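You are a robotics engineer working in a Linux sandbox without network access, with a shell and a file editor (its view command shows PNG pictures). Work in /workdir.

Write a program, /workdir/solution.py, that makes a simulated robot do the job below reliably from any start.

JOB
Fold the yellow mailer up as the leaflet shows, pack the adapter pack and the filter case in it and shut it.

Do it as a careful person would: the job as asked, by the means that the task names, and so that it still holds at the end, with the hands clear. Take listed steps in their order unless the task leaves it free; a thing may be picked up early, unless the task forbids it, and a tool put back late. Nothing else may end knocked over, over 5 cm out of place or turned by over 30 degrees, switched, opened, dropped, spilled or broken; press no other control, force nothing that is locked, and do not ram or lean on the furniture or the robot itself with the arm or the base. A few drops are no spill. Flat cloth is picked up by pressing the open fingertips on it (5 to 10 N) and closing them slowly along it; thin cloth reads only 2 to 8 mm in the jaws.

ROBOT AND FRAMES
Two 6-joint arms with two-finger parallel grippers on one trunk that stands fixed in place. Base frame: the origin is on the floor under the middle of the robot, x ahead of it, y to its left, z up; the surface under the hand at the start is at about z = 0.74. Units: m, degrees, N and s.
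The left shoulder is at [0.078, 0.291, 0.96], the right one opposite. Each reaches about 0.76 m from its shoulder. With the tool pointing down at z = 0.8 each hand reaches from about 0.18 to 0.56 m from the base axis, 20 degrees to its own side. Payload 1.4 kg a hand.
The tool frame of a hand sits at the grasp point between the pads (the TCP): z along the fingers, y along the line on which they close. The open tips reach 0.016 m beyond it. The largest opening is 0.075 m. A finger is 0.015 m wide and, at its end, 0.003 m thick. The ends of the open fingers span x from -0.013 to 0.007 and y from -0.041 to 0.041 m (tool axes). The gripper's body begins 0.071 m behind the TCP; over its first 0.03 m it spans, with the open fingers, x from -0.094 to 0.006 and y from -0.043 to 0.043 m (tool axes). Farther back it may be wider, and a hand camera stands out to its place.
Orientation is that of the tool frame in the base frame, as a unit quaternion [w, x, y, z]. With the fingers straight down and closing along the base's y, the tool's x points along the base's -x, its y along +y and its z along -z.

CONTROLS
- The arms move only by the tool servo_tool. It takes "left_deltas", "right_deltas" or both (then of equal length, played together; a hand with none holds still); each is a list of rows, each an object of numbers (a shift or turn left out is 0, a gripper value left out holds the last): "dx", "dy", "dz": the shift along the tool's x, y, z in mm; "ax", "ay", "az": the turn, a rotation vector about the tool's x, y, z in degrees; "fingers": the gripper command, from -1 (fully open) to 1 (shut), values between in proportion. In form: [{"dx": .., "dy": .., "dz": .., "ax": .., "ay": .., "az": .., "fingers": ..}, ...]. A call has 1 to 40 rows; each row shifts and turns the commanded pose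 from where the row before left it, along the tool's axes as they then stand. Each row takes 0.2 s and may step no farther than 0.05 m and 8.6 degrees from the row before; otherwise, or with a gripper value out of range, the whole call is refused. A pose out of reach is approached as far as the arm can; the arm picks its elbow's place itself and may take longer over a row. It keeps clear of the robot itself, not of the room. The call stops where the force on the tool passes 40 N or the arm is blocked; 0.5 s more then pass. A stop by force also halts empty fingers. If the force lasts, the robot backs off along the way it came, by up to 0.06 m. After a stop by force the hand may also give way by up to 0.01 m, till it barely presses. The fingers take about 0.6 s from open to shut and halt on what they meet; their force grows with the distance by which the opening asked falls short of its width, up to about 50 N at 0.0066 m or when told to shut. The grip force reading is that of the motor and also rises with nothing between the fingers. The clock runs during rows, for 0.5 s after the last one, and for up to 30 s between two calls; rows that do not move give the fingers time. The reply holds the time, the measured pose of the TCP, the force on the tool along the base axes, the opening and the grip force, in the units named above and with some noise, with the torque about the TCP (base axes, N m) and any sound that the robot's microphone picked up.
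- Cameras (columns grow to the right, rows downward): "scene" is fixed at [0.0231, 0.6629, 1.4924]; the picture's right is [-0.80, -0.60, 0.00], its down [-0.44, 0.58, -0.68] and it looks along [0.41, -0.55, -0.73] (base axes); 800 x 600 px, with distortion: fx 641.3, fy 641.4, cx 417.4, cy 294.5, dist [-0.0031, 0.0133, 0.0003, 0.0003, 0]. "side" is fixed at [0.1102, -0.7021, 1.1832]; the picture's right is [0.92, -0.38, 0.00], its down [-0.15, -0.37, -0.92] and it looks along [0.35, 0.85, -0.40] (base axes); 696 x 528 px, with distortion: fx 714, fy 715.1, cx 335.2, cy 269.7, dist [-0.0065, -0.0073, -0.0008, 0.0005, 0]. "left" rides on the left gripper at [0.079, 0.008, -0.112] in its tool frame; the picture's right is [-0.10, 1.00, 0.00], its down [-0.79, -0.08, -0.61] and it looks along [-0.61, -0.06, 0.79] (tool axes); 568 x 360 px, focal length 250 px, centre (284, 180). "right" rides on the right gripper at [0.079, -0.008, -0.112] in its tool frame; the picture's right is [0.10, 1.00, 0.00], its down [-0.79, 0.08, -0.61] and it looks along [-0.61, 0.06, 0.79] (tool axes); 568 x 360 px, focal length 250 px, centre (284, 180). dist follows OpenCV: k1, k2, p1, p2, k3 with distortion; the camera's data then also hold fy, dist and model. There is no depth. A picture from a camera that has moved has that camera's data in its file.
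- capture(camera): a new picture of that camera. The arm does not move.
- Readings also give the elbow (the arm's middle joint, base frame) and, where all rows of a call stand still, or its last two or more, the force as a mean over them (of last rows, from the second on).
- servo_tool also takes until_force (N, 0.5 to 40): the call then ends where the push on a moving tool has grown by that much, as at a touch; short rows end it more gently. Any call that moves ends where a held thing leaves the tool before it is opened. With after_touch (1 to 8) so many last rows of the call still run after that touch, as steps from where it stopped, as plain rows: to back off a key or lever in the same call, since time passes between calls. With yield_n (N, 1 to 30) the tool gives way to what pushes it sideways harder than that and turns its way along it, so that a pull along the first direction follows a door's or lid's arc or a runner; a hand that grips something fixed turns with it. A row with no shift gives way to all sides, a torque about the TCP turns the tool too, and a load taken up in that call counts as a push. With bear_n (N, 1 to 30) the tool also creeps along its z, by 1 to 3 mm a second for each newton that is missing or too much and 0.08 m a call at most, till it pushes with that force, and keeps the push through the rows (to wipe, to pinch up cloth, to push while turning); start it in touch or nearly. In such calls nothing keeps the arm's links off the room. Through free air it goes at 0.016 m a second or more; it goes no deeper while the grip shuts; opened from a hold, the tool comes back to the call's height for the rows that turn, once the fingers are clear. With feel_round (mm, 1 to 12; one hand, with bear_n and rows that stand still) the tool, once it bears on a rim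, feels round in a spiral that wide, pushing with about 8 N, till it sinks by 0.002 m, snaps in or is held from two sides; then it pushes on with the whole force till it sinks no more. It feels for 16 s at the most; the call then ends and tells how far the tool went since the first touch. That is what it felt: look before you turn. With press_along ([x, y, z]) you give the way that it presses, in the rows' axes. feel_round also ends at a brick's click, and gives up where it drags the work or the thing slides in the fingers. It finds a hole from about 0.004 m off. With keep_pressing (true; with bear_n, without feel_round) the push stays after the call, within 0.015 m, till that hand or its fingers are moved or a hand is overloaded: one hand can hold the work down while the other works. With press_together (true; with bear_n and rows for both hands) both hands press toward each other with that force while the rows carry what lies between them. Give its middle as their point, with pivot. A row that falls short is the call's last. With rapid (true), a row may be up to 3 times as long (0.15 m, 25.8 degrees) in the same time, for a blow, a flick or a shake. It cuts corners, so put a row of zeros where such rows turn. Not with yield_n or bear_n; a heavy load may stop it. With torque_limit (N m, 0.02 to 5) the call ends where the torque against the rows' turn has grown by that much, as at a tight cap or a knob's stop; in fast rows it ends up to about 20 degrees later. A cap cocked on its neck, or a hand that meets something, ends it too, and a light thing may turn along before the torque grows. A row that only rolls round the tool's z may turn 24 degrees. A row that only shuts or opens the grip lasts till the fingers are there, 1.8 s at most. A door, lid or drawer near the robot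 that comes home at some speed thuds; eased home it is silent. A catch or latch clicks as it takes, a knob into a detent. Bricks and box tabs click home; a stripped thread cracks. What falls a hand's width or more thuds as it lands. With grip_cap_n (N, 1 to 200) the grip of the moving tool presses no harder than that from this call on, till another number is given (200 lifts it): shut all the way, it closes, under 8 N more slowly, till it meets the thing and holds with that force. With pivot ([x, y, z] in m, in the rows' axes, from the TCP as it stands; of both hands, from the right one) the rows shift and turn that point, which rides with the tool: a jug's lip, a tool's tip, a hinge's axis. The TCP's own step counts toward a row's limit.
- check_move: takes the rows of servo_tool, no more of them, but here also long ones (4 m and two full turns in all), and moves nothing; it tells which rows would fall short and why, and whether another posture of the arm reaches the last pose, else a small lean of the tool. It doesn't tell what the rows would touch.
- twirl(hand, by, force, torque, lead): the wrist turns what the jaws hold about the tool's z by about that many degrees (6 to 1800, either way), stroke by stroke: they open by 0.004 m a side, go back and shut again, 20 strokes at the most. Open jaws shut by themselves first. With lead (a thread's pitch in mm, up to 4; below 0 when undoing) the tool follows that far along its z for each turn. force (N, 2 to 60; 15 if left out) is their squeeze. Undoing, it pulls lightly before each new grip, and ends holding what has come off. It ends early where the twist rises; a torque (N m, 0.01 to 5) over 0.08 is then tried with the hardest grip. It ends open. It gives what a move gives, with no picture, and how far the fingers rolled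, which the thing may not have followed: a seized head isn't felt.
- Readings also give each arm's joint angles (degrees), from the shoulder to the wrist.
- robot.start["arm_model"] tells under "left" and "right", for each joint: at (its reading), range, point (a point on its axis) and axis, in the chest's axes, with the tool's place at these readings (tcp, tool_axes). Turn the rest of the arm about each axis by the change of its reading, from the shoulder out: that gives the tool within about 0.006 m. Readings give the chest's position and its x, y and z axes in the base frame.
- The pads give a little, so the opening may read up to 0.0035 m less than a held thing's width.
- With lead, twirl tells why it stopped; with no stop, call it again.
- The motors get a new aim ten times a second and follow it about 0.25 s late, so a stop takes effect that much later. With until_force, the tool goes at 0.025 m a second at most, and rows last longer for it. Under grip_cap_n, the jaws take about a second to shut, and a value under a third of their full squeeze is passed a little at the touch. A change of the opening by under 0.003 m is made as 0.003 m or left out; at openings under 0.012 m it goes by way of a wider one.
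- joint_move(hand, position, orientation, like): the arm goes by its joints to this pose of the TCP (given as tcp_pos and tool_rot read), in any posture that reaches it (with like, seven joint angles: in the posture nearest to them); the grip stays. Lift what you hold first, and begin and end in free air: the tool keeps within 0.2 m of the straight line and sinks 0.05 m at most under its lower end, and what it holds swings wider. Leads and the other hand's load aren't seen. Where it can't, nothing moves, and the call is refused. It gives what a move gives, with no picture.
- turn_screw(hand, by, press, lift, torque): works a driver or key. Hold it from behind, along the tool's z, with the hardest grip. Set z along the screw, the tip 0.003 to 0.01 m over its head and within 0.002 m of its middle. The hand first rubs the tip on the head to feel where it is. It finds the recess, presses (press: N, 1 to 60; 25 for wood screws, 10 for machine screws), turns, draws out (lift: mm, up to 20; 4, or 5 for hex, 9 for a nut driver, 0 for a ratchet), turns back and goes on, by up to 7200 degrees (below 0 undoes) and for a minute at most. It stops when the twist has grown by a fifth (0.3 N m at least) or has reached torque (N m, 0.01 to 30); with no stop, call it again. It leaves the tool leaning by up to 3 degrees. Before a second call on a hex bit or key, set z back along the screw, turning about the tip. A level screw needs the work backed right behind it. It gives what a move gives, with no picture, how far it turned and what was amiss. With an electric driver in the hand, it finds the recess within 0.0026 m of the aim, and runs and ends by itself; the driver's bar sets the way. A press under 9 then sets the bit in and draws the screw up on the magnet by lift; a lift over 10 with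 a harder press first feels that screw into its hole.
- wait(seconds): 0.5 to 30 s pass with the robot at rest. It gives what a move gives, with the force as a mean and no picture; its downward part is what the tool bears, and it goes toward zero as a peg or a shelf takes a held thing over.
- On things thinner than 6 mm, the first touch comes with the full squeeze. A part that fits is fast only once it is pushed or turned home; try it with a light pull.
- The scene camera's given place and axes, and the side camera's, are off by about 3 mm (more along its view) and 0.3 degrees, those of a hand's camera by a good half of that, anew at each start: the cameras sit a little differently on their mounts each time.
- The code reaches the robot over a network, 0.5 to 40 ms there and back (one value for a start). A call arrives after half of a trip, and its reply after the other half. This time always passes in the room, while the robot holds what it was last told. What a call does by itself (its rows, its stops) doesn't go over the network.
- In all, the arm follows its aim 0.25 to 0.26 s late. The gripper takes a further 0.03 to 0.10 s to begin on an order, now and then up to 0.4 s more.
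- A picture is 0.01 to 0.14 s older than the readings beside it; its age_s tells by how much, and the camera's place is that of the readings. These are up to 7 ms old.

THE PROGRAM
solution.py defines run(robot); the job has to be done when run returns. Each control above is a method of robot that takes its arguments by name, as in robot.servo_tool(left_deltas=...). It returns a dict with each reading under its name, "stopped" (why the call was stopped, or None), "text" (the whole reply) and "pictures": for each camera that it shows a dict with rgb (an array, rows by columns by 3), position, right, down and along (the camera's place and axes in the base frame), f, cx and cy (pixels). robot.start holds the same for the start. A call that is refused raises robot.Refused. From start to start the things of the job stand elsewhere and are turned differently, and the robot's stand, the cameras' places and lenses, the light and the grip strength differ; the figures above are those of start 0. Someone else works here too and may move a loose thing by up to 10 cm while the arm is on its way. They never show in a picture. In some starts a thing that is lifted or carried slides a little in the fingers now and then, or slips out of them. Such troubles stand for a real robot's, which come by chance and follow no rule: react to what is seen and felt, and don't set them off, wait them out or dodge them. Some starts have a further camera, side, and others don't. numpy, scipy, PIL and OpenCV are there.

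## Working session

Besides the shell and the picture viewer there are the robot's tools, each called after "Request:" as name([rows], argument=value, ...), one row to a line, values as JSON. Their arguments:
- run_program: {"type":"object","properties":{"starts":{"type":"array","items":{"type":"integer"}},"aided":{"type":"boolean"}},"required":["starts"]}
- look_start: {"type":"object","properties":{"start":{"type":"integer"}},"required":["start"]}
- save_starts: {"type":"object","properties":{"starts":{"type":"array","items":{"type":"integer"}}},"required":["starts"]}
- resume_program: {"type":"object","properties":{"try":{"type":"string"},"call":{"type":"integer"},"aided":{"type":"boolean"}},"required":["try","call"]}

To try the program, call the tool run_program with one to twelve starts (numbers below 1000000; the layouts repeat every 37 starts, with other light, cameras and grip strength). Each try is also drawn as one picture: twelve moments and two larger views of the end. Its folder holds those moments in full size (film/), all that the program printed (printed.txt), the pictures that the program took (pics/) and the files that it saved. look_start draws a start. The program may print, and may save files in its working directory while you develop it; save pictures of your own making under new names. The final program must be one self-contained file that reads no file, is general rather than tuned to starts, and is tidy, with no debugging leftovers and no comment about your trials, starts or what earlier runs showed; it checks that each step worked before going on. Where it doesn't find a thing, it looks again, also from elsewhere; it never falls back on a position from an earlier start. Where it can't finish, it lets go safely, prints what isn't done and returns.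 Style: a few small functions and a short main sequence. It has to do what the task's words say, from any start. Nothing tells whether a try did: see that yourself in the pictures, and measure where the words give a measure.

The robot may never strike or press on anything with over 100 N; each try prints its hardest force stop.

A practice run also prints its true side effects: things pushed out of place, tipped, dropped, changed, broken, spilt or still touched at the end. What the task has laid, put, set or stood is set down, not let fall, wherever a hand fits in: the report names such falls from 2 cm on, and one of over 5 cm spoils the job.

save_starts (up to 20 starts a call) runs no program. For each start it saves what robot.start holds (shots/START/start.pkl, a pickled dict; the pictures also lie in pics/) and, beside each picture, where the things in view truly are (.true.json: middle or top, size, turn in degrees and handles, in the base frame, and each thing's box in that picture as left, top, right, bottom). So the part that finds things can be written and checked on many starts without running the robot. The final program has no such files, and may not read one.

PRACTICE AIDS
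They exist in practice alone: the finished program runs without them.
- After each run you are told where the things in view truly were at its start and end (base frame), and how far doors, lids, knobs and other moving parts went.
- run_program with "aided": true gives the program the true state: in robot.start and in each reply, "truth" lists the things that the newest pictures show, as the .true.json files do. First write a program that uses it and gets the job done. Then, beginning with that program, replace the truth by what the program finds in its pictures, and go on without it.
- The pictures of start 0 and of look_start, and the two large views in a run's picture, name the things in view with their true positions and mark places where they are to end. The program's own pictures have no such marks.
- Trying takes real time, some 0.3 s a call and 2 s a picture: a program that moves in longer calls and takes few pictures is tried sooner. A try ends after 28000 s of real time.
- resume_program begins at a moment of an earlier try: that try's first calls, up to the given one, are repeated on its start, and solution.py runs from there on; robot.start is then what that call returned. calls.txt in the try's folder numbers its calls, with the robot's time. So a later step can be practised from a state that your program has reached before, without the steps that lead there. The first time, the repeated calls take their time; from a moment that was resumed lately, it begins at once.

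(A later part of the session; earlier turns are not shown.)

View /tmp/m.png

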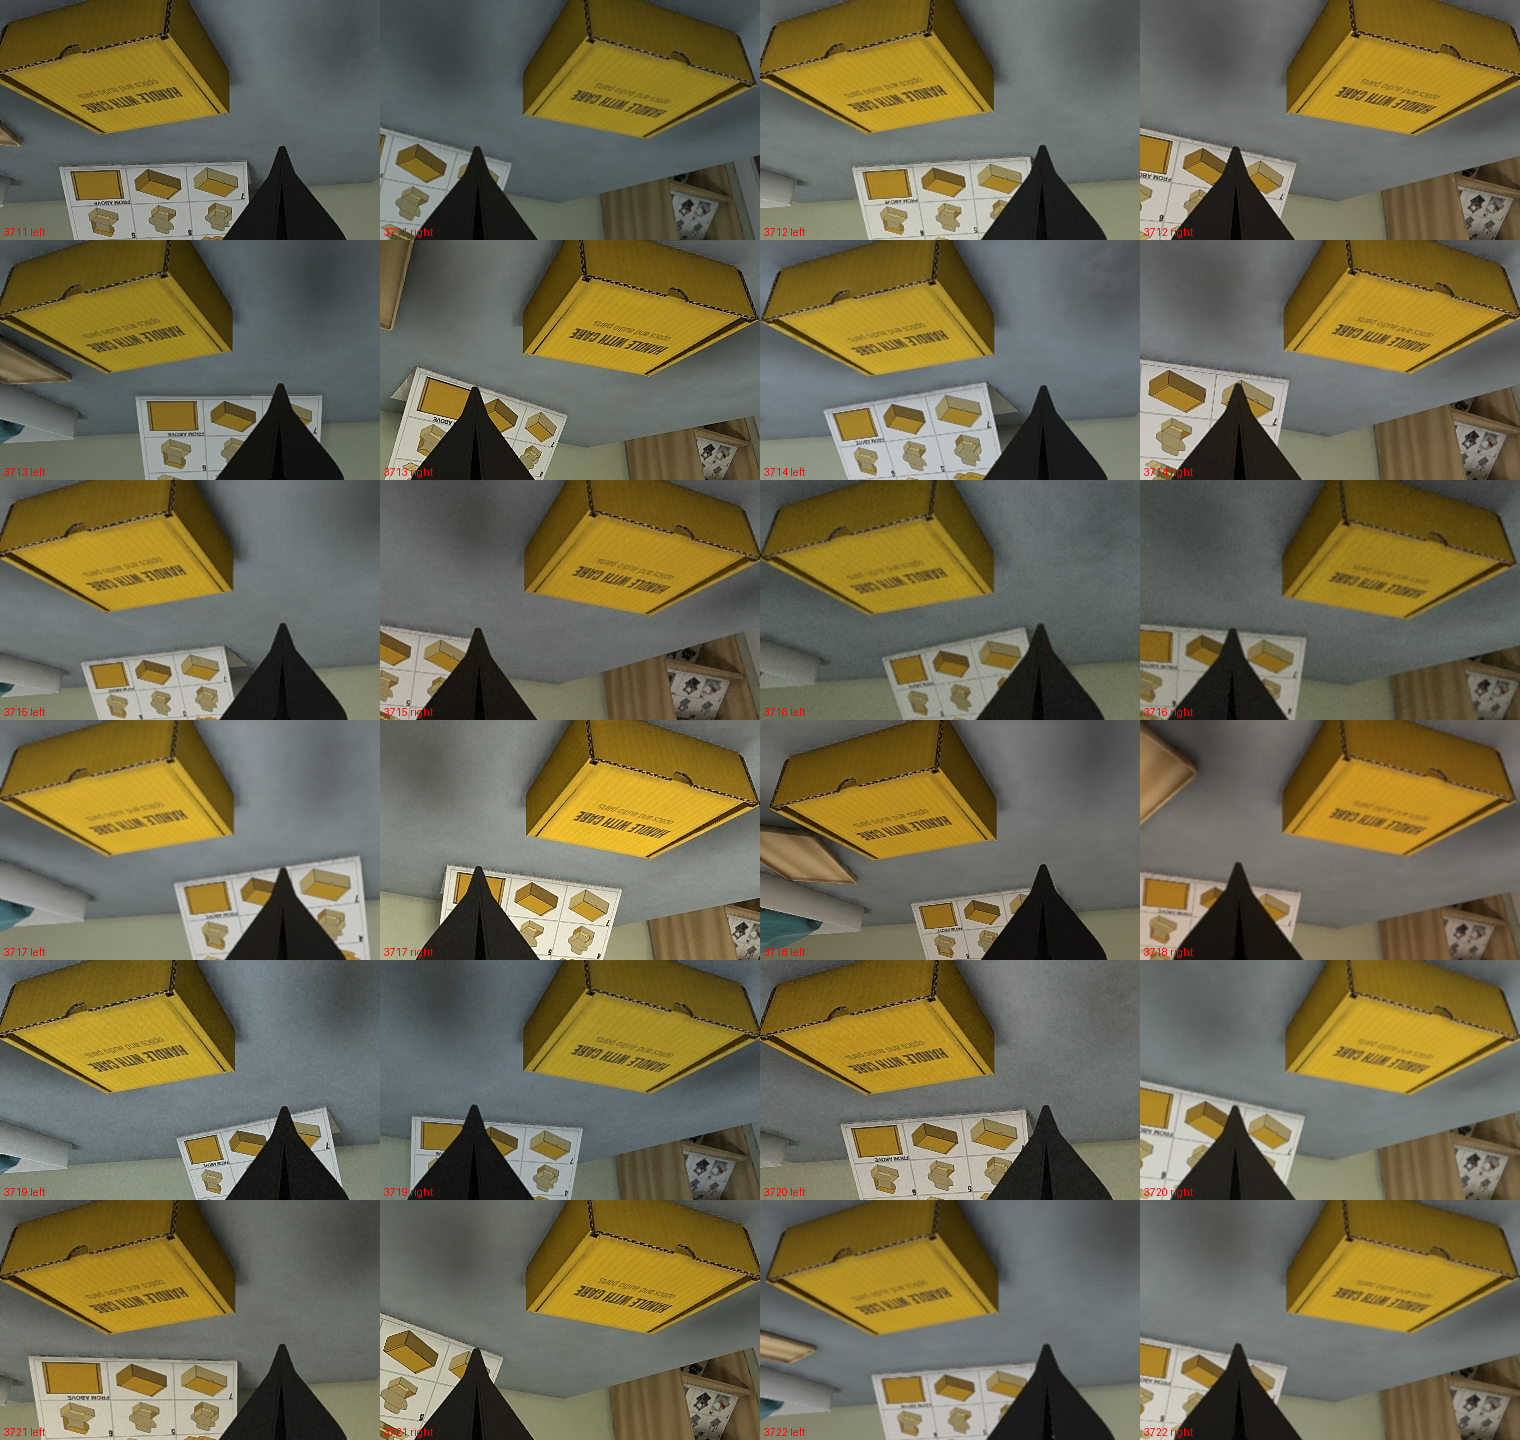

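View /workdir/runs/132_start3720/film.png

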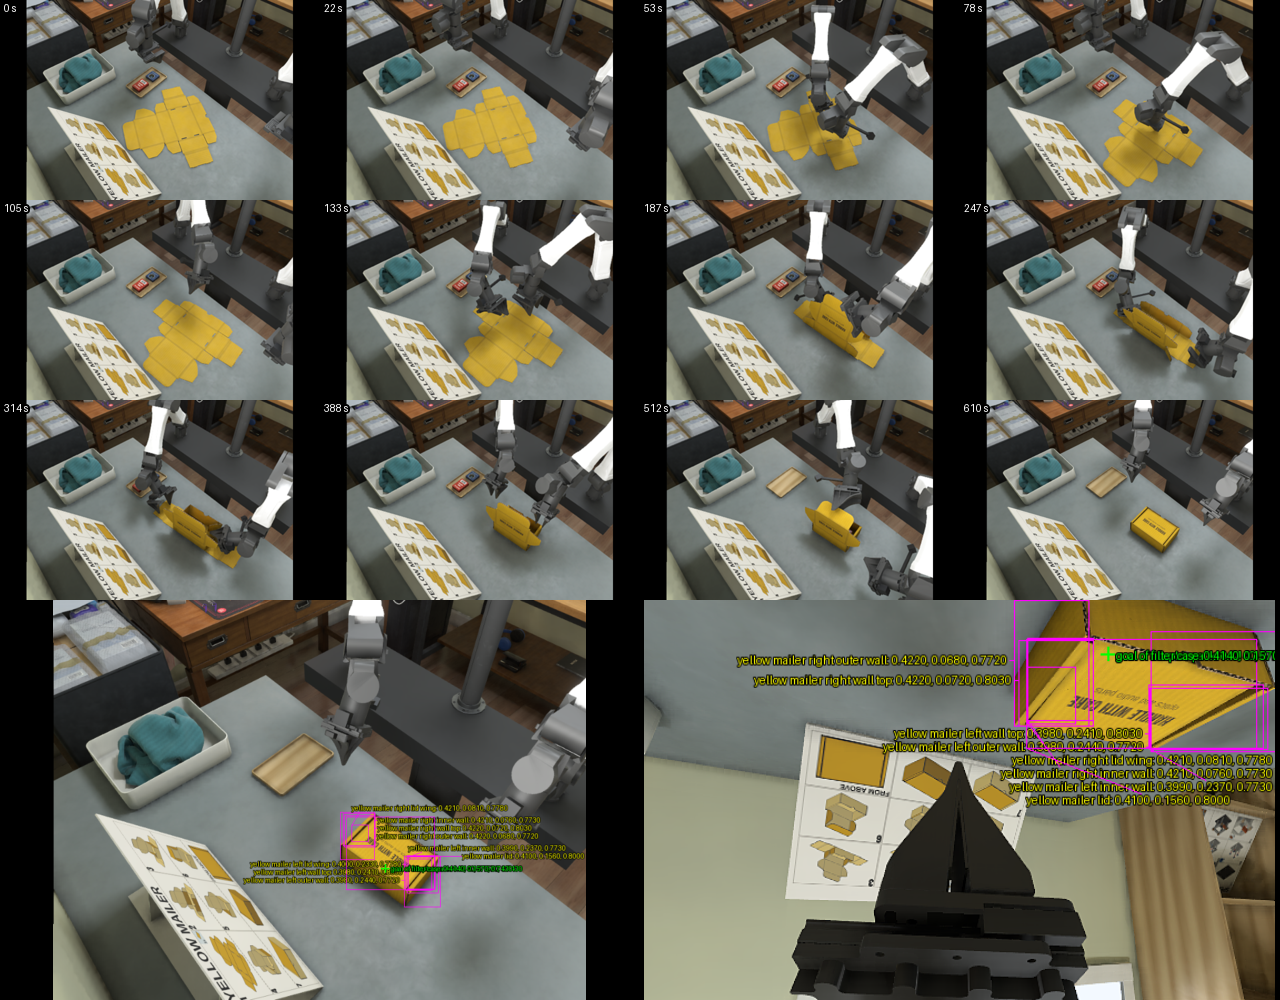

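Request:
run_program(starts=[3723,3724,3725,3726,3727,3728,3729,3730,3731,3732,3733,3734])

```text
start 3723: the program ran to its end; ended at 595 s after 277 calls; force stops 0; side effects: none; picture: runs/133_start3723/film.png
truly, at the start (base frame, m): yellow mailer middle [0.416, 0.181, 0.741], turned -84.0 degrees; adapter pack middle [0.428, -0.168, 0.753], turned 6.0 degrees; yellow mailer inside top [0.42, 0.182, 0.743], turned -84.0 degrees; filter case middle [0.437, -0.258, 0.752], turned 6.0 degrees; yellow mailer front wall middle [0.329, 0.173, 0.741], turned to 0.0 degrees (shut 90.0, open 0.0); yellow mailer left front ear middle [0.319, 0.282, 0.741], turned to -0.0 degrees (shut 90.0, open 0.0); yellow mailer right front ear middle [0.342, 0.063, 0.741], turned to -0.0 degrees (shut 90.0, open 0.0); yellow mailer left outer wall middle [0.403, 0.3, 0.741], turned to -0.0 degrees (shut 90.0, open 0.0); yellow mailer right outer wall middle [0.428, 0.063, 0.741], turned to -0.0 degrees (shut 90.0, open 0.0); yellow mailer back wall middle [0.502, 0.19, 0.741], turned to -0.0 degrees (shut 90.0, open 0.0); yellow mailer left wall top middle [0.4, 0.334, 0.741], turned to 0.0 degrees (shut 90.0, open 0.0); yellow mailer right wall top middle [0.431, 0.029, 0.741], turned to 0.0 degrees (shut 90.0, open 0.0); yellow mailer left back ear middle [0.489, 0.3, 0.741], turned to 0.0 degrees (shut 90.0, open 0.0); yellow mailer left inner wall middle [0.396, 0.367, 0.741], turned to 0.0 degrees (shut 90.0, open 0.0); yellow mailer right back ear middle [0.512, 0.081, 0.741], turned to 0.0 degrees (shut 90.0, open 0.0); yellow mailer right inner wall middle [0.435, -0.004, 0.741], turned to 0.0 degrees (shut 90.0, open 0.0)
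truly, at the end (base frame, m): yellow mailer middle [0.406, 0.15, 0.741], turned -82.0 degrees; adapter pack middle [0.397, 0.187, 0.752], turned 98.0 degrees; yellow mailer inside top [0.41, 0.15, 0.743], turned -82.0 degrees; filter case middle [0.41, 0.118, 0.751], turned 9.0 degrees; yellow mailer right wall top middle [0.418, 0.065, 0.803], turned to 81.7 degrees (shut 90.0, open 0.0); yellow mailer left wall top middle [0.395, 0.234, 0.803], turned to 82.9 degrees (shut 90.0, open 0.0); yellow mailer right front ear middle [0.386, 0.061, 0.771], turned to 89.5 degrees (shut 90.0, open 0.0); yellow mailer left front ear middle [0.363, 0.23, 0.771], turned to 89.5 degrees (shut 90.0, open 0.0); yellow mailer right outer wall middle [0.418, 0.062, 0.772], turned to 89.6 degrees (shut 90.0, open 0.0); yellow mailer right lid wing middle [0.417, 0.073, 0.778], turned to 89.0 degrees (shut 90.0, open 0.0); yellow mailer left outer wall middle [0.394, 0.238, 0.772], turned to 89.6 degrees (shut 90.0, open 0.0); yellow mailer right inner wall middle [0.417, 0.069, 0.773], turned to 97.5 degrees (shut 90.0, open 0.0); yellow mailer left lid wing middle [0.396, 0.225, 0.778], turned to 93.6 degrees (shut 90.0, open 0.0); yellow mailer left inner wall middle [0.395, 0.23, 0.773], turned to 96.4 degrees (shut 90.0, open 0.0); yellow mailer right back ear middle [0.448, 0.07, 0.77], turned to 89.5 degrees (shut 90.0, open 0.0); yellow mailer left back ear middle [0.425, 0.238, 0.77], turned to 89.5 degrees (shut 90.0, open 0.0)
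truly, parts that move: yellow mailer front wall turns from 90 (shut) to 0 (open) degrees: 0 at the start, 0 to 141 on the way, 89.2 at the end; yellow mailer left front ear turns from 90 (shut) to 0 (open) degrees: -0 at the start, -12.6 to 144.5 on the way, 89.5 at the end; yellow mailer right front ear turns from 90 (shut) to 0 (open) degrees: -0 at the start, -12.6 to 142 on the way, 89.5 at the end; yellow mailer left outer wall turns from 90 (shut) to 0 (open) degrees: -0 at the start, -0 to 90.4 on the way, 89.6 at the end; yellow mailer right outer wall turns from 90 (shut) to 0 (open) degrees: -0 at the start, -0.4 to 90.4 on the way, 89.6 at the end; yellow mailer back wall turns from 90 (shut) to 0 (open) degrees: -0 at the start, -0.3 to 155.7 on the way, 91.2 at the end; yellow mailer left wall top turns from 90 (shut) to 0 (open) degrees: 0 at the start, -0.5 to 99.4 on the way, 82.9 at the end; yellow mailer right wall top turns from 90 (shut) to 0 (open) degrees: 0 at the start, -0.6 to 99.4 on the way, 81.7 at the end
The mailer is folded, packed and shut.

start 3724: the program ran to its end; ended at 700 s after 324 calls; force stops 0; side effects: none; picture: runs/133_start3724/film.png
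truly, at the start (base frame, m): yellow mailer middle [0.452, 0.285, 0.741], turned -98.0 degrees; adapter pack middle [0.433, -0.116, 0.753], turned -163.0 degrees; yellow mailer inside top [0.456, 0.284, 0.743], turned -98.0 degrees; filter case middle [0.407, -0.03, 0.752], turned -163.0 degrees; yellow mailer front wall middle [0.366, 0.297, 0.741], turned to 0.0 degrees (shut 90.0, open 0.0); yellow mailer left front ear middle [0.383, 0.406, 0.741], turned to -0.0 degrees (shut 90.0, open 0.0); yellow mailer right front ear middle [0.351, 0.188, 0.741], turned to -0.0 degrees (shut 90.0, open 0.0); yellow mailer left outer wall middle [0.469, 0.402, 0.741], turned to -0.0 degrees (shut 90.0, open 0.0); yellow mailer left wall top middle [0.474, 0.436, 0.741], turned to 0.0 degrees (shut 90.0, open 0.0); yellow mailer right outer wall middle [0.435, 0.167, 0.741], turned to -0.0 degrees (shut 90.0, open 0.0); yellow mailer left inner wall middle [0.479, 0.469, 0.741], turned to 0.0 degrees (shut 90.0, open 0.0); yellow mailer right wall top middle [0.43, 0.133, 0.741], turned to 0.0 degrees (shut 90.0, open 0.0); yellow mailer back wall middle [0.538, 0.272, 0.741], turned to -0.0 degrees (shut 90.0, open 0.0); yellow mailer left back ear middle [0.553, 0.381, 0.741], turned to 0.0 degrees (shut 90.0, open 0.0); yellow mailer right inner wall middle [0.425, 0.1, 0.741], turned to 0.0 degrees (shut 90.0, open 0.0); yellow mailer right back ear middle [0.521, 0.164, 0.741], turned to 0.0 degrees (shut 90.0, open 0.0)
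truly, at the end (base frame, m): yellow mailer middle [0.401, 0.147, 0.741], turned -79.0 degrees; adapter pack middle [0.39, 0.181, 0.752], turned 103.0 degrees; yellow mailer inside top [0.405, 0.148, 0.743], turned -79.0 degrees; filter case middle [0.413, 0.116, 0.751], turned -167.0 degrees; yellow mailer right wall top middle [0.417, 0.063, 0.803], turned to 83.7 degrees (shut 90.0, open 0.0); yellow mailer left wall top middle [0.384, 0.231, 0.803], turned to 84.4 degrees (shut 90.0, open 0.0); yellow mailer right front ear middle [0.386, 0.057, 0.771], turned to 89.5 degrees (shut 90.0, open 0.0); yellow mailer right outer wall middle [0.418, 0.06, 0.772], turned to 89.6 degrees (shut 90.0, open 0.0); yellow mailer right lid wing middle [0.416, 0.073, 0.779], turned to 92.8 degrees (shut 90.0, open 0.0); yellow mailer left front ear middle [0.353, 0.224, 0.771], turned to 89.5 degrees (shut 90.0, open 0.0); yellow mailer right inner wall middle [0.417, 0.067, 0.773], turned to 95.6 degrees (shut 90.0, open 0.0); yellow mailer left outer wall middle [0.384, 0.234, 0.772], turned to 89.6 degrees (shut 90.0, open 0.0); yellow mailer left lid wing middle [0.386, 0.221, 0.779], turned to 94.8 degrees (shut 90.0, open 0.0); yellow mailer left inner wall middle [0.385, 0.227, 0.773], turned to 94.9 degrees (shut 90.0, open 0.0); goods tray middle [0.42, -0.073, 0.746], turned -163.0 degrees; yellow mailer right back ear middle [0.448, 0.07, 0.77], turned to 89.5 degrees (shut 90.0, open 0.0)
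truly, parts that move: yellow mailer front wall turns from 90 (shut) to 0 (open) degrees: 0 at the start, -0.6 to 139 on the way, 89.1 at the end; yellow mailer left front ear turns from 90 (shut) to 0 (open) degrees: -0 at the start, -8.6 to 138.4 on the way, 89.5 at the end; yellow mailer right front ear turns from 90 (shut) to 0 (open) degrees: -0 at the start, -8.6 to 140 on the way, 89.5 at the end; yellow mailer left outer wall turns from 90 (shut) to 0 (open) degrees: -0 at the start, -0 to 90.4 on the way, 89.6 at the end; yellow mailer left wall top turns from 90 (shut) to 0 (open) degrees: 0 at the start, -0.2 to 98.9 on the way, 84.4 at the end; yellow mailer right outer wall turns from 90 (shut) to 0 (open) degrees: -0 at the start, -0.1 to 90.4 on the way, 89.6 at the end; yellow mailer left inner wall turns from 90 (shut) to 0 (open) degrees: 0 at the start, 0 to 109 on the way, 94.9 at the end; yellow mailer right wall top turns from 90 (shut) to 0 (open) degrees: 0 at the start, -0.6 to 99.4 on the way, 83.7 at the end
The mailer is folded, packed and shut.

start 3725: the program ran to its end; ended at 731 s after 364 calls; force stops 0; side effects: none; picture: runs/133_start3725/film.png
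truly, at the start (base frame, m): yellow mailer middle [0.4, 0.303, 0.741], turned 140.0 degrees; adapter pack middle [0.432, -0.092, 0.753], turned -56.0 degrees; yellow mailer inside top [0.397, 0.3, 0.743], turned 140.0 degrees; filter case middle [0.358, -0.142, 0.752], turned -56.0 degrees; yellow mailer back wall middle [0.343, 0.236, 0.741], turned to -0.0 degrees (shut 90.0, open 0.0); yellow mailer right back ear middle [0.261, 0.309, 0.741], turned to 0.0 degrees (shut 90.0, open 0.0); yellow mailer left back ear middle [0.428, 0.166, 0.741], turned to 0.0 degrees (shut 90.0, open 0.0); yellow mailer front wall middle [0.456, 0.369, 0.741], turned to 0.0 degrees (shut 90.0, open 0.0); yellow mailer right outer wall middle [0.309, 0.38, 0.741], turned to -0.0 degrees (shut 90.0, open 0.0); yellow mailer left outer wall middle [0.49, 0.226, 0.741], turned to -0.0 degrees (shut 90.0, open 0.0); yellow mailer lid middle [0.288, 0.171, 0.741], turned to -0.0 degrees (shut 90.0, open 0.0); yellow mailer right wall top middle [0.283, 0.402, 0.741], turned to 0.0 degrees (shut 90.0, open 0.0); yellow mailer left wall top middle [0.516, 0.204, 0.741], turned to 0.0 degrees (shut 90.0, open 0.0); yellow mailer right front ear middle [0.372, 0.439, 0.741], turned to -0.0 degrees (shut 90.0, open 0.0); yellow mailer left front ear middle [0.539, 0.297, 0.741], turned to -0.0 degrees (shut 90.0, open 0.0); yellow mailer right lid wing middle [0.212, 0.235, 0.741], turned to 0.0 degrees (shut 90.0, open 0.0)
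truly, at the end (base frame, m): yellow mailer middle [0.413, 0.144, 0.741], turned -82.0 degrees; adapter pack middle [0.406, 0.18, 0.752], turned -81.0 degrees; yellow mailer inside top [0.417, 0.144, 0.743], turned -82.0 degrees; filter case middle [0.421, 0.11, 0.751], turned -81.0 degrees; yellow mailer left wall top middle [0.401, 0.228, 0.803], turned to 83.2 degrees (shut 90.0, open 0.0); yellow mailer right wall top middle [0.425, 0.06, 0.803], turned to 82.3 degrees (shut 90.0, open 0.0); yellow mailer left front ear middle [0.37, 0.224, 0.771], turned to 89.5 degrees (shut 90.0, open 0.0); yellow mailer right front ear middle [0.393, 0.055, 0.771], turned to 89.5 degrees (shut 90.0, open 0.0); yellow mailer left outer wall middle [0.401, 0.232, 0.772], turned to 89.6 degrees (shut 90.0, open 0.0); yellow mailer right outer wall middle [0.425, 0.056, 0.772], turned to 89.6 degrees (shut 90.0, open 0.0); yellow mailer right lid wing middle [0.424, 0.067, 0.778], turned to 89.0 degrees (shut 90.0, open 0.0); yellow mailer left lid wing middle [0.403, 0.218, 0.778], turned to 94.6 degrees (shut 90.0, open 0.0); yellow mailer left inner wall middle [0.402, 0.225, 0.773], turned to 96.1 degrees (shut 90.0, open 0.0); yellow mailer right inner wall middle [0.424, 0.063, 0.773], turned to 96.9 degrees (shut 90.0, open 0.0); goods tray middle [0.395, -0.117, 0.746], turned -56.0 degrees; yellow mailer right back ear middle [0.455, 0.064, 0.77], turned to 89.5 degrees (shut 90.0, open 0.0)
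truly, parts that move: yellow mailer back wall turns from 90 (shut) to 0 (open) degrees: -0 at the start, -0.3 to 154.9 on the way, 91.2 at the end; yellow mailer right back ear turns from 90 (shut) to 0 (open) degrees: 0 at the start, -54.4 to 139 on the way, 89.5 at the end; yellow mailer left back ear turns from 90 (shut) to 0 (open) degrees: 0 at the start, -54.4 to 144.4 on the way, 89.5 at the end; yellow mailer front wall turns from 90 (shut) to 0 (open) degrees: 0 at the start, 0 to 139.7 on the way, 89.2 at the end; yellow mailer right outer wall turns from 90 (shut) to 0 (open) degrees: -0 at the start, -0.1 to 90.4 on the way, 89.6 at the end; yellow mailer left outer wall turns from 90 (shut) to 0 (open) degrees: -0 at the start, -0 to 90.4 on the way, 89.6 at the end; yellow mailer lid turns from 90 (shut) to 0 (open) degrees: -0 at the start, -2.7 to 91.2 on the way, 91.2 at the end; yellow mailer right wall top turns from 90 (shut) to 0 (open) degrees: 0 at the start, -0.5 to 99.3 on the way, 82.3 at the end
The mailer is folded, packed and shut.

start 3726: the program ran to its end; ended at 636 s after 311 calls; force stops 0; side effects: none; picture: runs/133_start3726/film.png
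truly, at the start (base frame, m): yellow mailer middle [0.467, 0.241, 0.741], turned -67.0 degrees; adapter pack middle [0.483, -0.104, 0.753], turned -85.0 degrees; yellow mailer inside top [0.471, 0.243, 0.743], turned -67.0 degrees; filter case middle [0.394, -0.112, 0.752], turned -85.0 degrees; yellow mailer left front ear middle [0.345, 0.308, 0.741], turned to -0.0 degrees (shut 90.0, open 0.0); yellow mailer front wall middle [0.387, 0.207, 0.741], turned to 0.0 degrees (shut 90.0, open 0.0); yellow mailer left outer wall middle [0.42, 0.35, 0.741], turned to -0.0 degrees (shut 90.0, open 0.0); yellow mailer left wall top middle [0.406, 0.381, 0.741], turned to 0.0 degrees (shut 90.0, open 0.0); yellow mailer left inner wall middle [0.393, 0.412, 0.741], turned to 0.0 degrees (shut 90.0, open 0.0); yellow mailer right front ear middle [0.432, 0.106, 0.741], turned to -0.0 degrees (shut 90.0, open 0.0); yellow mailer left back ear middle [0.502, 0.376, 0.741], turned to 0.0 degrees (shut 90.0, open 0.0); yellow mailer right outer wall middle [0.514, 0.132, 0.741], turned to -0.0 degrees (shut 90.0, open 0.0); yellow mailer back wall middle [0.547, 0.276, 0.741], turned to -0.0 degrees (shut 90.0, open 0.0); yellow mailer right wall top middle [0.528, 0.101, 0.741], turned to 0.0 degrees (shut 90.0, open 0.0); yellow mailer right back ear middle [0.589, 0.174, 0.741], turned to 0.0 degrees (shut 90.0, open 0.0); yellow mailer right inner wall middle [0.541, 0.07, 0.741], turned to 0.0 degrees (shut 90.0, open 0.0)
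truly, at the end (base frame, m): yellow mailer middle [0.404, 0.142, 0.741], turned -82.0 degrees; adapter pack middle [0.397, 0.179, 0.752], turned -82.0 degrees; yellow mailer inside top [0.408, 0.143, 0.743], turned -82.0 degrees; filter case middle [0.412, 0.11, 0.751], turned -82.0 degrees; yellow mailer right wall top middle [0.415, 0.058, 0.803], turned to 83.5 degrees (shut 90.0, open 0.0); yellow mailer left wall top middle [0.393, 0.227, 0.803], turned to 83.0 degrees (shut 90.0, open 0.0); yellow mailer left front ear middle [0.361, 0.223, 0.771], turned to 89.5 degrees (shut 90.0, open 0.0); yellow mailer right front ear middle [0.384, 0.054, 0.771], turned to 89.5 degrees (shut 90.0, open 0.0); yellow mailer right outer wall middle [0.416, 0.055, 0.772], turned to 89.6 degrees (shut 90.0, open 0.0); yellow mailer left outer wall middle [0.392, 0.23, 0.772], turned to 89.6 degrees (shut 90.0, open 0.0); yellow mailer right lid wing middle [0.415, 0.066, 0.778], turned to 90.3 degrees (shut 90.0, open 0.0); yellow mailer left lid wing middle [0.395, 0.218, 0.778], turned to 92.1 degrees (shut 90.0, open 0.0); yellow mailer left inner wall middle [0.393, 0.223, 0.773], turned to 96.2 degrees (shut 90.0, open 0.0); yellow mailer right inner wall middle [0.415, 0.062, 0.773], turned to 95.8 degrees (shut 90.0, open 0.0); yellow mailer right back ear middle [0.446, 0.062, 0.77], turned to 89.5 degrees (shut 90.0, open 0.0); yellow mailer left back ear middle [0.423, 0.231, 0.77], turned to 89.5 degrees (shut 90.0, open 0.0)
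truly, parts that move: yellow mailer left front ear turns from 90 (shut) to 0 (open) degrees: -0 at the start, -14.2 to 145.2 on the way, 89.5 at the end; yellow mailer front wall turns from 90 (shut) to 0 (open) degrees: 0 at the start, 0 to 141.7 on the way, 89.2 at the end; yellow mailer left outer wall turns from 90 (shut) to 0 (open) degrees: -0 at the start, -0 to 90.4 on the way, 89.6 at the end; yellow mailer left wall top turns from 90 (shut) to 0 (open) degrees: 0 at the start, -0.4 to 99.2 on the way, 83 at the end; yellow mailer left inner wall turns from 90 (shut) to 0 (open) degrees: 0 at the start, 0 to 109 on the way, 96.2 at the end; yellow mailer right front ear turns from 90 (shut) to 0 (open) degrees: -0 at the start, -14.2 to 143.7 on the way, 89.5 at the end; yellow mailer left back ear turns from 90 (shut) to 0 (open) degrees: 0 at the start, -55.7 to 141.1 on the way, 89.5 at the end; yellow mailer right outer wall turns from 90 (shut) to 0 (open) degrees: -0 at the start, -0.2 to 90.4 on the way, 89.6 at the end
The mailer is folded, packed and shut.

start 3727: the program ran to its end; ended at 774 s after 352 calls; force stops 0; side effects: none; picture: runs/133_start3727/film.png
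truly, at the start (base frame, m): yellow mailer middle [0.364, 0.107, 0.741], turned -107.0 degrees; adapter pack middle [0.314, -0.3, 0.753], turned -177.0 degrees; yellow mailer inside top [0.368, 0.106, 0.743], turned -107.0 degrees; filter case middle [0.31, -0.21, 0.752], turned -177.0 degrees; yellow mailer front wall middle [0.281, 0.133, 0.741], turned to 0.0 degrees (shut 90.0, open 0.0); goods tray middle [0.312, -0.255, 0.746], turned -177.0 degrees; yellow mailer right front ear middle [0.25, 0.027, 0.741], turned to -0.0 degrees (shut 90.0, open 0.0); yellow mailer right outer wall middle [0.33, -0.006, 0.741], turned to -0.0 degrees (shut 90.0, open 0.0); yellow mailer back wall middle [0.447, 0.082, 0.741], turned to -0.0 degrees (shut 90.0, open 0.0); yellow mailer left front ear middle [0.314, 0.237, 0.741], turned to -0.0 degrees (shut 90.0, open 0.0); yellow mailer right wall top middle [0.32, -0.039, 0.741], turned to 0.0 degrees (shut 90.0, open 0.0); yellow mailer right inner wall middle [0.31, -0.071, 0.741], turned to 0.0 degrees (shut 90.0, open 0.0); yellow mailer left outer wall middle [0.399, 0.221, 0.741], turned to -0.0 degrees (shut 90.0, open 0.0); yellow mailer right back ear middle [0.414, -0.023, 0.741], turned to 0.0 degrees (shut 90.0, open 0.0); yellow mailer left wall top middle [0.408, 0.254, 0.741], turned to 0.0 degrees (shut 90.0, open 0.0); yellow mailer left back ear middle [0.478, 0.188, 0.741], turned to 0.0 degrees (shut 90.0, open 0.0)
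truly, at the end (base frame, m): yellow mailer middle [0.403, 0.154, 0.741], turned -80.0 degrees; adapter pack middle [0.394, 0.189, 0.752], turned 100.0 degrees; yellow mailer inside top [0.407, 0.154, 0.743], turned -80.0 degrees; filter case middle [0.415, 0.119, 0.751], turned -87.0 degrees; yellow mailer right wall top middle [0.418, 0.07, 0.803], turned to 81.7 degrees (shut 90.0, open 0.0); yellow mailer left wall top middle [0.389, 0.237, 0.803], turned to 83.6 degrees (shut 90.0, open 0.0); yellow mailer right front ear middle [0.387, 0.064, 0.771], turned to 89.5 degrees (shut 90.0, open 0.0); yellow mailer left front ear middle [0.357, 0.232, 0.771], turned to 89.5 degrees (shut 90.0, open 0.0); yellow mailer right outer wall middle [0.419, 0.066, 0.772], turned to 89.6 degrees (shut 90.0, open 0.0); yellow mailer left outer wall middle [0.388, 0.241, 0.772], turned to 89.6 degrees (shut 90.0, open 0.0); yellow mailer left lid wing middle [0.391, 0.23, 0.778], turned to 89.0 degrees (shut 90.0, open 0.0); yellow mailer right lid wing middle [0.417, 0.08, 0.778], turned to 95.0 degrees (shut 90.0, open 0.0); yellow mailer right inner wall middle [0.418, 0.073, 0.773], turned to 97.6 degrees (shut 90.0, open 0.0); yellow mailer left inner wall middle [0.389, 0.234, 0.773], turned to 95.6 degrees (shut 90.0, open 0.0); yellow mailer right back ear middle [0.449, 0.075, 0.77], turned to 89.5 degrees (shut 90.0, open 0.0); yellow mailer left back ear middle [0.419, 0.243, 0.77], turned to 89.5 degrees (shut 90.0, open 0.0)
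truly, parts that move: yellow mailer front wall turns from 90 (shut) to 0 (open) degrees: 0 at the start, 0 to 141.4 on the way, 89.2 at the end; yellow mailer right front ear turns from 90 (shut) to 0 (open) degrees: -0 at the start, -13.5 to 139.5 on the way, 89.5 at the end; yellow mailer right outer wall turns from 90 (shut) to 0 (open) degrees: -0 at the start, -0.4 to 90.4 on the way, 89.6 at the end; yellow mailer back wall turns from 90 (shut) to 0 (open) degrees: -0 at the start, -0.3 to 155.5 on the way, 91.2 at the end; yellow mailer left front ear turns from 90 (shut) to 0 (open) degrees: -0 at the start, -13.5 to 130.3 on the way, 89.5 at the end; yellow mailer right wall top turns from 90 (shut) to 0 (open) degrees: 0 at the start, -0.5 to 99.5 on the way, 81.7 at the end; yellow mailer right inner wall turns from 90 (shut) to 0 (open) degrees: 0 at the start, 0 to 110.4 on the way, 97.6 at the end; yellow mailer left outer wall turns from 90 (shut) to 0 (open) degrees: -0 at the start, -0 to 90.4 on the way, 89.6 at the end
The mailer is folded, packed and shut.

start 3728: the program ran to its end; ended at 619 s after 299 calls; force stops 0; side effects: none; picture: runs/133_start3728/film.png
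truly, at the start (base frame, m): yellow mailer middle [0.341, 0.097, 0.741], turned -92.0 degrees; adapter pack middle [0.437, -0.265, 0.753], turned 117.0 degrees; yellow mailer inside top [0.345, 0.097, 0.743], turned -92.0 degrees; filter case middle [0.517, -0.224, 0.752], turned 117.0 degrees; yellow mailer front wall middle [0.255, 0.1, 0.741], turned to 0.0 degrees (shut 90.0, open 0.0); yellow mailer left outer wall middle [0.346, 0.216, 0.741], turned to -0.0 degrees (shut 90.0, open 0.0); yellow mailer left front ear middle [0.26, 0.21, 0.741], turned to -0.0 degrees (shut 90.0, open 0.0); yellow mailer left wall top middle [0.348, 0.249, 0.741], turned to 0.0 degrees (shut 90.0, open 0.0); yellow mailer back wall middle [0.428, 0.093, 0.741], turned to -0.0 degrees (shut 90.0, open 0.0); yellow mailer left back ear middle [0.432, 0.203, 0.741], turned to 0.0 degrees (shut 90.0, open 0.0); yellow mailer right front ear middle [0.251, -0.009, 0.741], turned to -0.0 degrees (shut 90.0, open 0.0); yellow mailer left inner wall middle [0.349, 0.283, 0.741], turned to 0.0 degrees (shut 90.0, open 0.0); yellow mailer right outer wall middle [0.336, -0.022, 0.741], turned to -0.0 degrees (shut 90.0, open 0.0); yellow mailer right back ear middle [0.422, -0.017, 0.741], turned to 0.0 degrees (shut 90.0, open 0.0); yellow mailer right wall top middle [0.335, -0.056, 0.741], turned to 0.0 degrees (shut 90.0, open 0.0); yellow mailer lid middle [0.514, 0.089, 0.741], turned to -0.0 degrees (shut 90.0, open 0.0)
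truly, at the end (base frame, m): yellow mailer middle [0.402, 0.148, 0.741], turned -77.0 degrees; adapter pack middle [0.392, 0.181, 0.752], turned 103.0 degrees; yellow mailer inside top [0.406, 0.149, 0.743], turned -77.0 degrees; filter case middle [0.409, 0.111, 0.751], turned 105.0 degrees; yellow mailer right wall top middle [0.421, 0.065, 0.803], turned to 82.1 degrees (shut 90.0, open 0.0); yellow mailer left wall top middle [0.383, 0.231, 0.803], turned to 83.5 degrees (shut 90.0, open 0.0); yellow mailer right front ear middle [0.39, 0.058, 0.771], turned to 89.5 degrees (shut 90.0, open 0.0); yellow mailer left front ear middle [0.351, 0.223, 0.771], turned to 89.5 degrees (shut 90.0, open 0.0); yellow mailer right outer wall middle [0.422, 0.061, 0.772], turned to 89.6 degrees (shut 90.0, open 0.0); yellow mailer right lid wing middle [0.419, 0.073, 0.778], turned to 90.8 degrees (shut 90.0, open 0.0); yellow mailer right inner wall middle [0.42, 0.068, 0.773], turned to 97.1 degrees (shut 90.0, open 0.0); yellow mailer left outer wall middle [0.382, 0.234, 0.772], turned to 89.6 degrees (shut 90.0, open 0.0); yellow mailer left lid wing middle [0.385, 0.222, 0.778], turned to 92.7 degrees (shut 90.0, open 0.0); yellow mailer left inner wall middle [0.383, 0.227, 0.773], turned to 95.8 degrees (shut 90.0, open 0.0); yellow mailer right back ear middle [0.451, 0.072, 0.77], turned to 89.5 degrees (shut 90.0, open 0.0); yellow mailer left back ear middle [0.413, 0.238, 0.77], turned to 89.5 degrees (shut 90.0, open 0.0)
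truly, parts that move: yellow mailer front wall turns from 90 (shut) to 0 (open) degrees: 0 at the start, 0 to 139.6 on the way, 89.2 at the end; yellow mailer left outer wall turns from 90 (shut) to 0 (open) degrees: -0 at the start, -0.1 to 90.4 on the way, 89.6 at the end; yellow mailer left front ear turns from 90 (shut) to 0 (open) degrees: -0 at the start, -9.7 to 144.3 on the way, 89.5 at the end; yellow mailer left wall top turns from 90 (shut) to 0 (open) degrees: 0 at the start, -0.4 to 99 on the way, 83.5 at the end; yellow mailer back wall turns from 90 (shut) to 0 (open) degrees: -0 at the start, -0.2 to 155.6 on the way, 91.2 at the end; yellow mailer left back ear turns from 90 (shut) to 0 (open) degrees: 0 at the start, -55.2 to 139.1 on the way, 89.5 at the end; yellow mailer right front ear turns from 90 (shut) to 0 (open) degrees: -0 at the start, -9.7 to 142.5 on the way, 89.5 at the end; yellow mailer left inner wall turns from 90 (shut) to 0 (open) degrees: 0 at the start, 0 to 109 on the way, 95.8 at the end
The mailer is folded, packed and shut.

start 3729: the program ran to its end; ended at 672 s after 328 calls; force stops 0; side effects: none; picture: runs/133_start3729/film.png
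truly, at the start (base frame, m): yellow mailer middle [0.458, 0.245, 0.741], turned -18.0 degrees; adapter pack middle [0.519, -0.089, 0.753], turned 100.0 degrees; yellow mailer inside top [0.459, 0.249, 0.743], turned -18.0 degrees; filter case middle [0.608, -0.074, 0.752], turned 100.0 degrees; yellow mailer left front ear middle [0.327, 0.197, 0.741], turned to -0.0 degrees (shut 90.0, open 0.0); yellow mailer left outer wall middle [0.344, 0.281, 0.741], turned to -0.0 degrees (shut 90.0, open 0.0); yellow mailer left wall top middle [0.312, 0.291, 0.741], turned to -0.0 degrees (shut 90.0, open 0.0); yellow mailer left inner wall middle [0.28, 0.302, 0.741], turned to -0.0 degrees (shut 90.0, open 0.0); yellow mailer front wall middle [0.431, 0.162, 0.741], turned to 0.0 degrees (shut 90.0, open 0.0); yellow mailer left back ear middle [0.379, 0.36, 0.741], turned to 0.0 degrees (shut 90.0, open 0.0); yellow mailer back wall middle [0.484, 0.328, 0.741], turned to -0.0 degrees (shut 90.0, open 0.0); yellow mailer left lid wing middle [0.416, 0.44, 0.741], turned to 0.0 degrees (shut 90.0, open 0.0); yellow mailer right front ear middle [0.536, 0.13, 0.741], turned to -0.0 degrees (shut 90.0, open 0.0); yellow mailer right outer wall middle [0.571, 0.208, 0.741], turned to -0.0 degrees (shut 90.0, open 0.0); yellow mailer lid middle [0.51, 0.409, 0.741], turned to -0.0 degrees (shut 90.0, open 0.0); yellow mailer right back ear middle [0.589, 0.293, 0.741], turned to 0.0 degrees (shut 90.0, open 0.0)
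truly, at the end (base frame, m): yellow mailer middle [0.396, 0.155, 0.741], turned -79.0 degrees; adapter pack middle [0.385, 0.19, 0.752], turned 102.0 degrees; yellow mailer inside top [0.4, 0.155, 0.743], turned -79.0 degrees; filter case middle [0.397, 0.121, 0.751], turned 102.0 degrees; yellow mailer right wall top middle [0.412, 0.071, 0.803], turned to 81.6 degrees (shut 90.0, open 0.0); yellow mailer left wall top middle [0.38, 0.238, 0.803], turned to 83.3 degrees (shut 90.0, open 0.0); yellow mailer right front ear middle [0.38, 0.065, 0.771], turned to 89.5 degrees (shut 90.0, open 0.0); yellow mailer left front ear middle [0.349, 0.232, 0.771], turned to 89.5 degrees (shut 90.0, open 0.0); yellow mailer right outer wall middle [0.412, 0.068, 0.772], turned to 89.6 degrees (shut 90.0, open 0.0); yellow mailer left outer wall middle [0.379, 0.242, 0.772], turned to 89.6 degrees (shut 90.0, open 0.0); yellow mailer right lid wing middle [0.41, 0.081, 0.778], turned to 94.0 degrees (shut 90.0, open 0.0); yellow mailer right inner wall middle [0.411, 0.075, 0.774], turned to 97.6 degrees (shut 90.0, open 0.0); yellow mailer left lid wing middle [0.382, 0.229, 0.778], turned to 93.6 degrees (shut 90.0, open 0.0); yellow mailer left inner wall middle [0.381, 0.235, 0.773], turned to 95.9 degrees (shut 90.0, open 0.0); yellow mailer left back ear middle [0.41, 0.244, 0.77], turned to 89.5 degrees (shut 90.0, open 0.0); yellow mailer right back ear middle [0.442, 0.077, 0.77], turned to 89.5 degrees (shut 90.0, open 0.0)
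truly, parts that move: yellow mailer left front ear turns from 90 (shut) to 0 (open) degrees: -0 at the start, -12 to 143.4 on the way, 89.5 at the end; yellow mailer left outer wall turns from 90 (shut) to 0 (open) degrees: -0 at the start, -0 to 90.4 on the way, 89.6 at the end; yellow mailer left wall top turns from 90 (shut) to 0 (open) degrees: -0 at the start, -0.5 to 98.9 on the way, 83.3 at the end; yellow mailer left inner wall turns from 90 (shut) to 0 (open) degrees: -0 at the start, -0 to 112.8 on the way, 95.9 at the end; yellow mailer front wall turns from 90 (shut) to 0 (open) degrees: 0 at the start, 0 to 140.7 on the way, 89.2 at the end; yellow mailer left back ear turns from 90 (shut) to 0 (open) degrees: 0 at the start, -57.1 to 137.5 on the way, 89.5 at the end; yellow mailer back wall turns from 90 (shut) to 0 (open) degrees: -0 at the start, -0.4 to 155.8 on the way, 91.2 at the end; yellow mailer left lid wing turns from 90 (shut) to 0 (open) degrees: 0 at the start, 0 to 157 on the way, 93.6 at the end
The mailer is folded, packed and shut.

start 3730: the program ran to its end; ended at 663 s after 324 calls; force stops 0; side effects: none; picture: runs/133_start3730/film.png
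truly, at the start (base frame, m): yellow mailer middle [0.437, 0.189, 0.741], turned -118.0 degrees; adapter pack middle [0.453, -0.196, 0.753], turned -171.0 degrees; yellow mailer inside top [0.44, 0.187, 0.743], turned -118.0 degrees; filter case middle [0.438, -0.108, 0.752], turned -171.0 degrees; yellow mailer left front ear middle [0.412, 0.326, 0.741], turned to -0.0 degrees (shut 90.0, open 0.0); yellow mailer front wall middle [0.36, 0.229, 0.741], turned to 0.0 degrees (shut 90.0, open 0.0); goods tray middle [0.445, -0.152, 0.746], turned -171.0 degrees; yellow mailer left inner wall middle [0.523, 0.354, 0.741], turned to 0.0 degrees (shut 90.0, open 0.0); yellow mailer left wall top middle [0.507, 0.325, 0.741], turned to 0.0 degrees (shut 90.0, open 0.0); yellow mailer left outer wall middle [0.492, 0.295, 0.741], turned to -0.0 degrees (shut 90.0, open 0.0); yellow mailer right front ear middle [0.31, 0.131, 0.741], turned to -0.0 degrees (shut 90.0, open 0.0)
truly, at the end (base frame, m): yellow mailer middle [0.404, 0.142, 0.741], turned -82.0 degrees; adapter pack middle [0.398, 0.178, 0.752], turned 100.0 degrees; yellow mailer inside top [0.408, 0.142, 0.743], turned -82.0 degrees; filter case middle [0.411, 0.109, 0.751], turned -170.0 degrees; yellow mailer right wall top middle [0.417, 0.057, 0.803], turned to 82.6 degrees (shut 90.0, open 0.0); yellow mailer left wall top middle [0.391, 0.226, 0.803], turned to 83.2 degrees (shut 90.0, open 0.0); yellow mailer right front ear middle [0.385, 0.053, 0.771], turned to 89.5 degrees (shut 90.0, open 0.0); yellow mailer left front ear middle [0.36, 0.221, 0.771], turned to 89.5 degrees (shut 90.0, open 0.0); yellow mailer right outer wall middle [0.417, 0.054, 0.772], turned to 89.6 degrees (shut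 90.0, open 0.0); yellow mailer right lid wing middle [0.416, 0.066, 0.778], turned to 90.6 degrees (shut 90.0, open 0.0); yellow mailer right inner wall middle [0.416, 0.061, 0.773], turned to 96.7 degrees (shut 90.0, open 0.0); yellow mailer left outer wall middle [0.391, 0.229, 0.772], turned to 89.6 degrees (shut 90.0, open 0.0); yellow mailer left lid wing middle [0.393, 0.217, 0.778], turned to 91.4 degrees (shut 90.0, open 0.0); yellow mailer left inner wall middle [0.392, 0.222, 0.773], turned to 96.1 degrees (shut 90.0, open 0.0); yellow mailer right back ear middle [0.447, 0.062, 0.77], turned to 89.5 degrees (shut 90.0, open 0.0); yellow mailer left back ear middle [0.422, 0.23, 0.77], turned to 89.5 degrees (shut 90.0, open 0.0)
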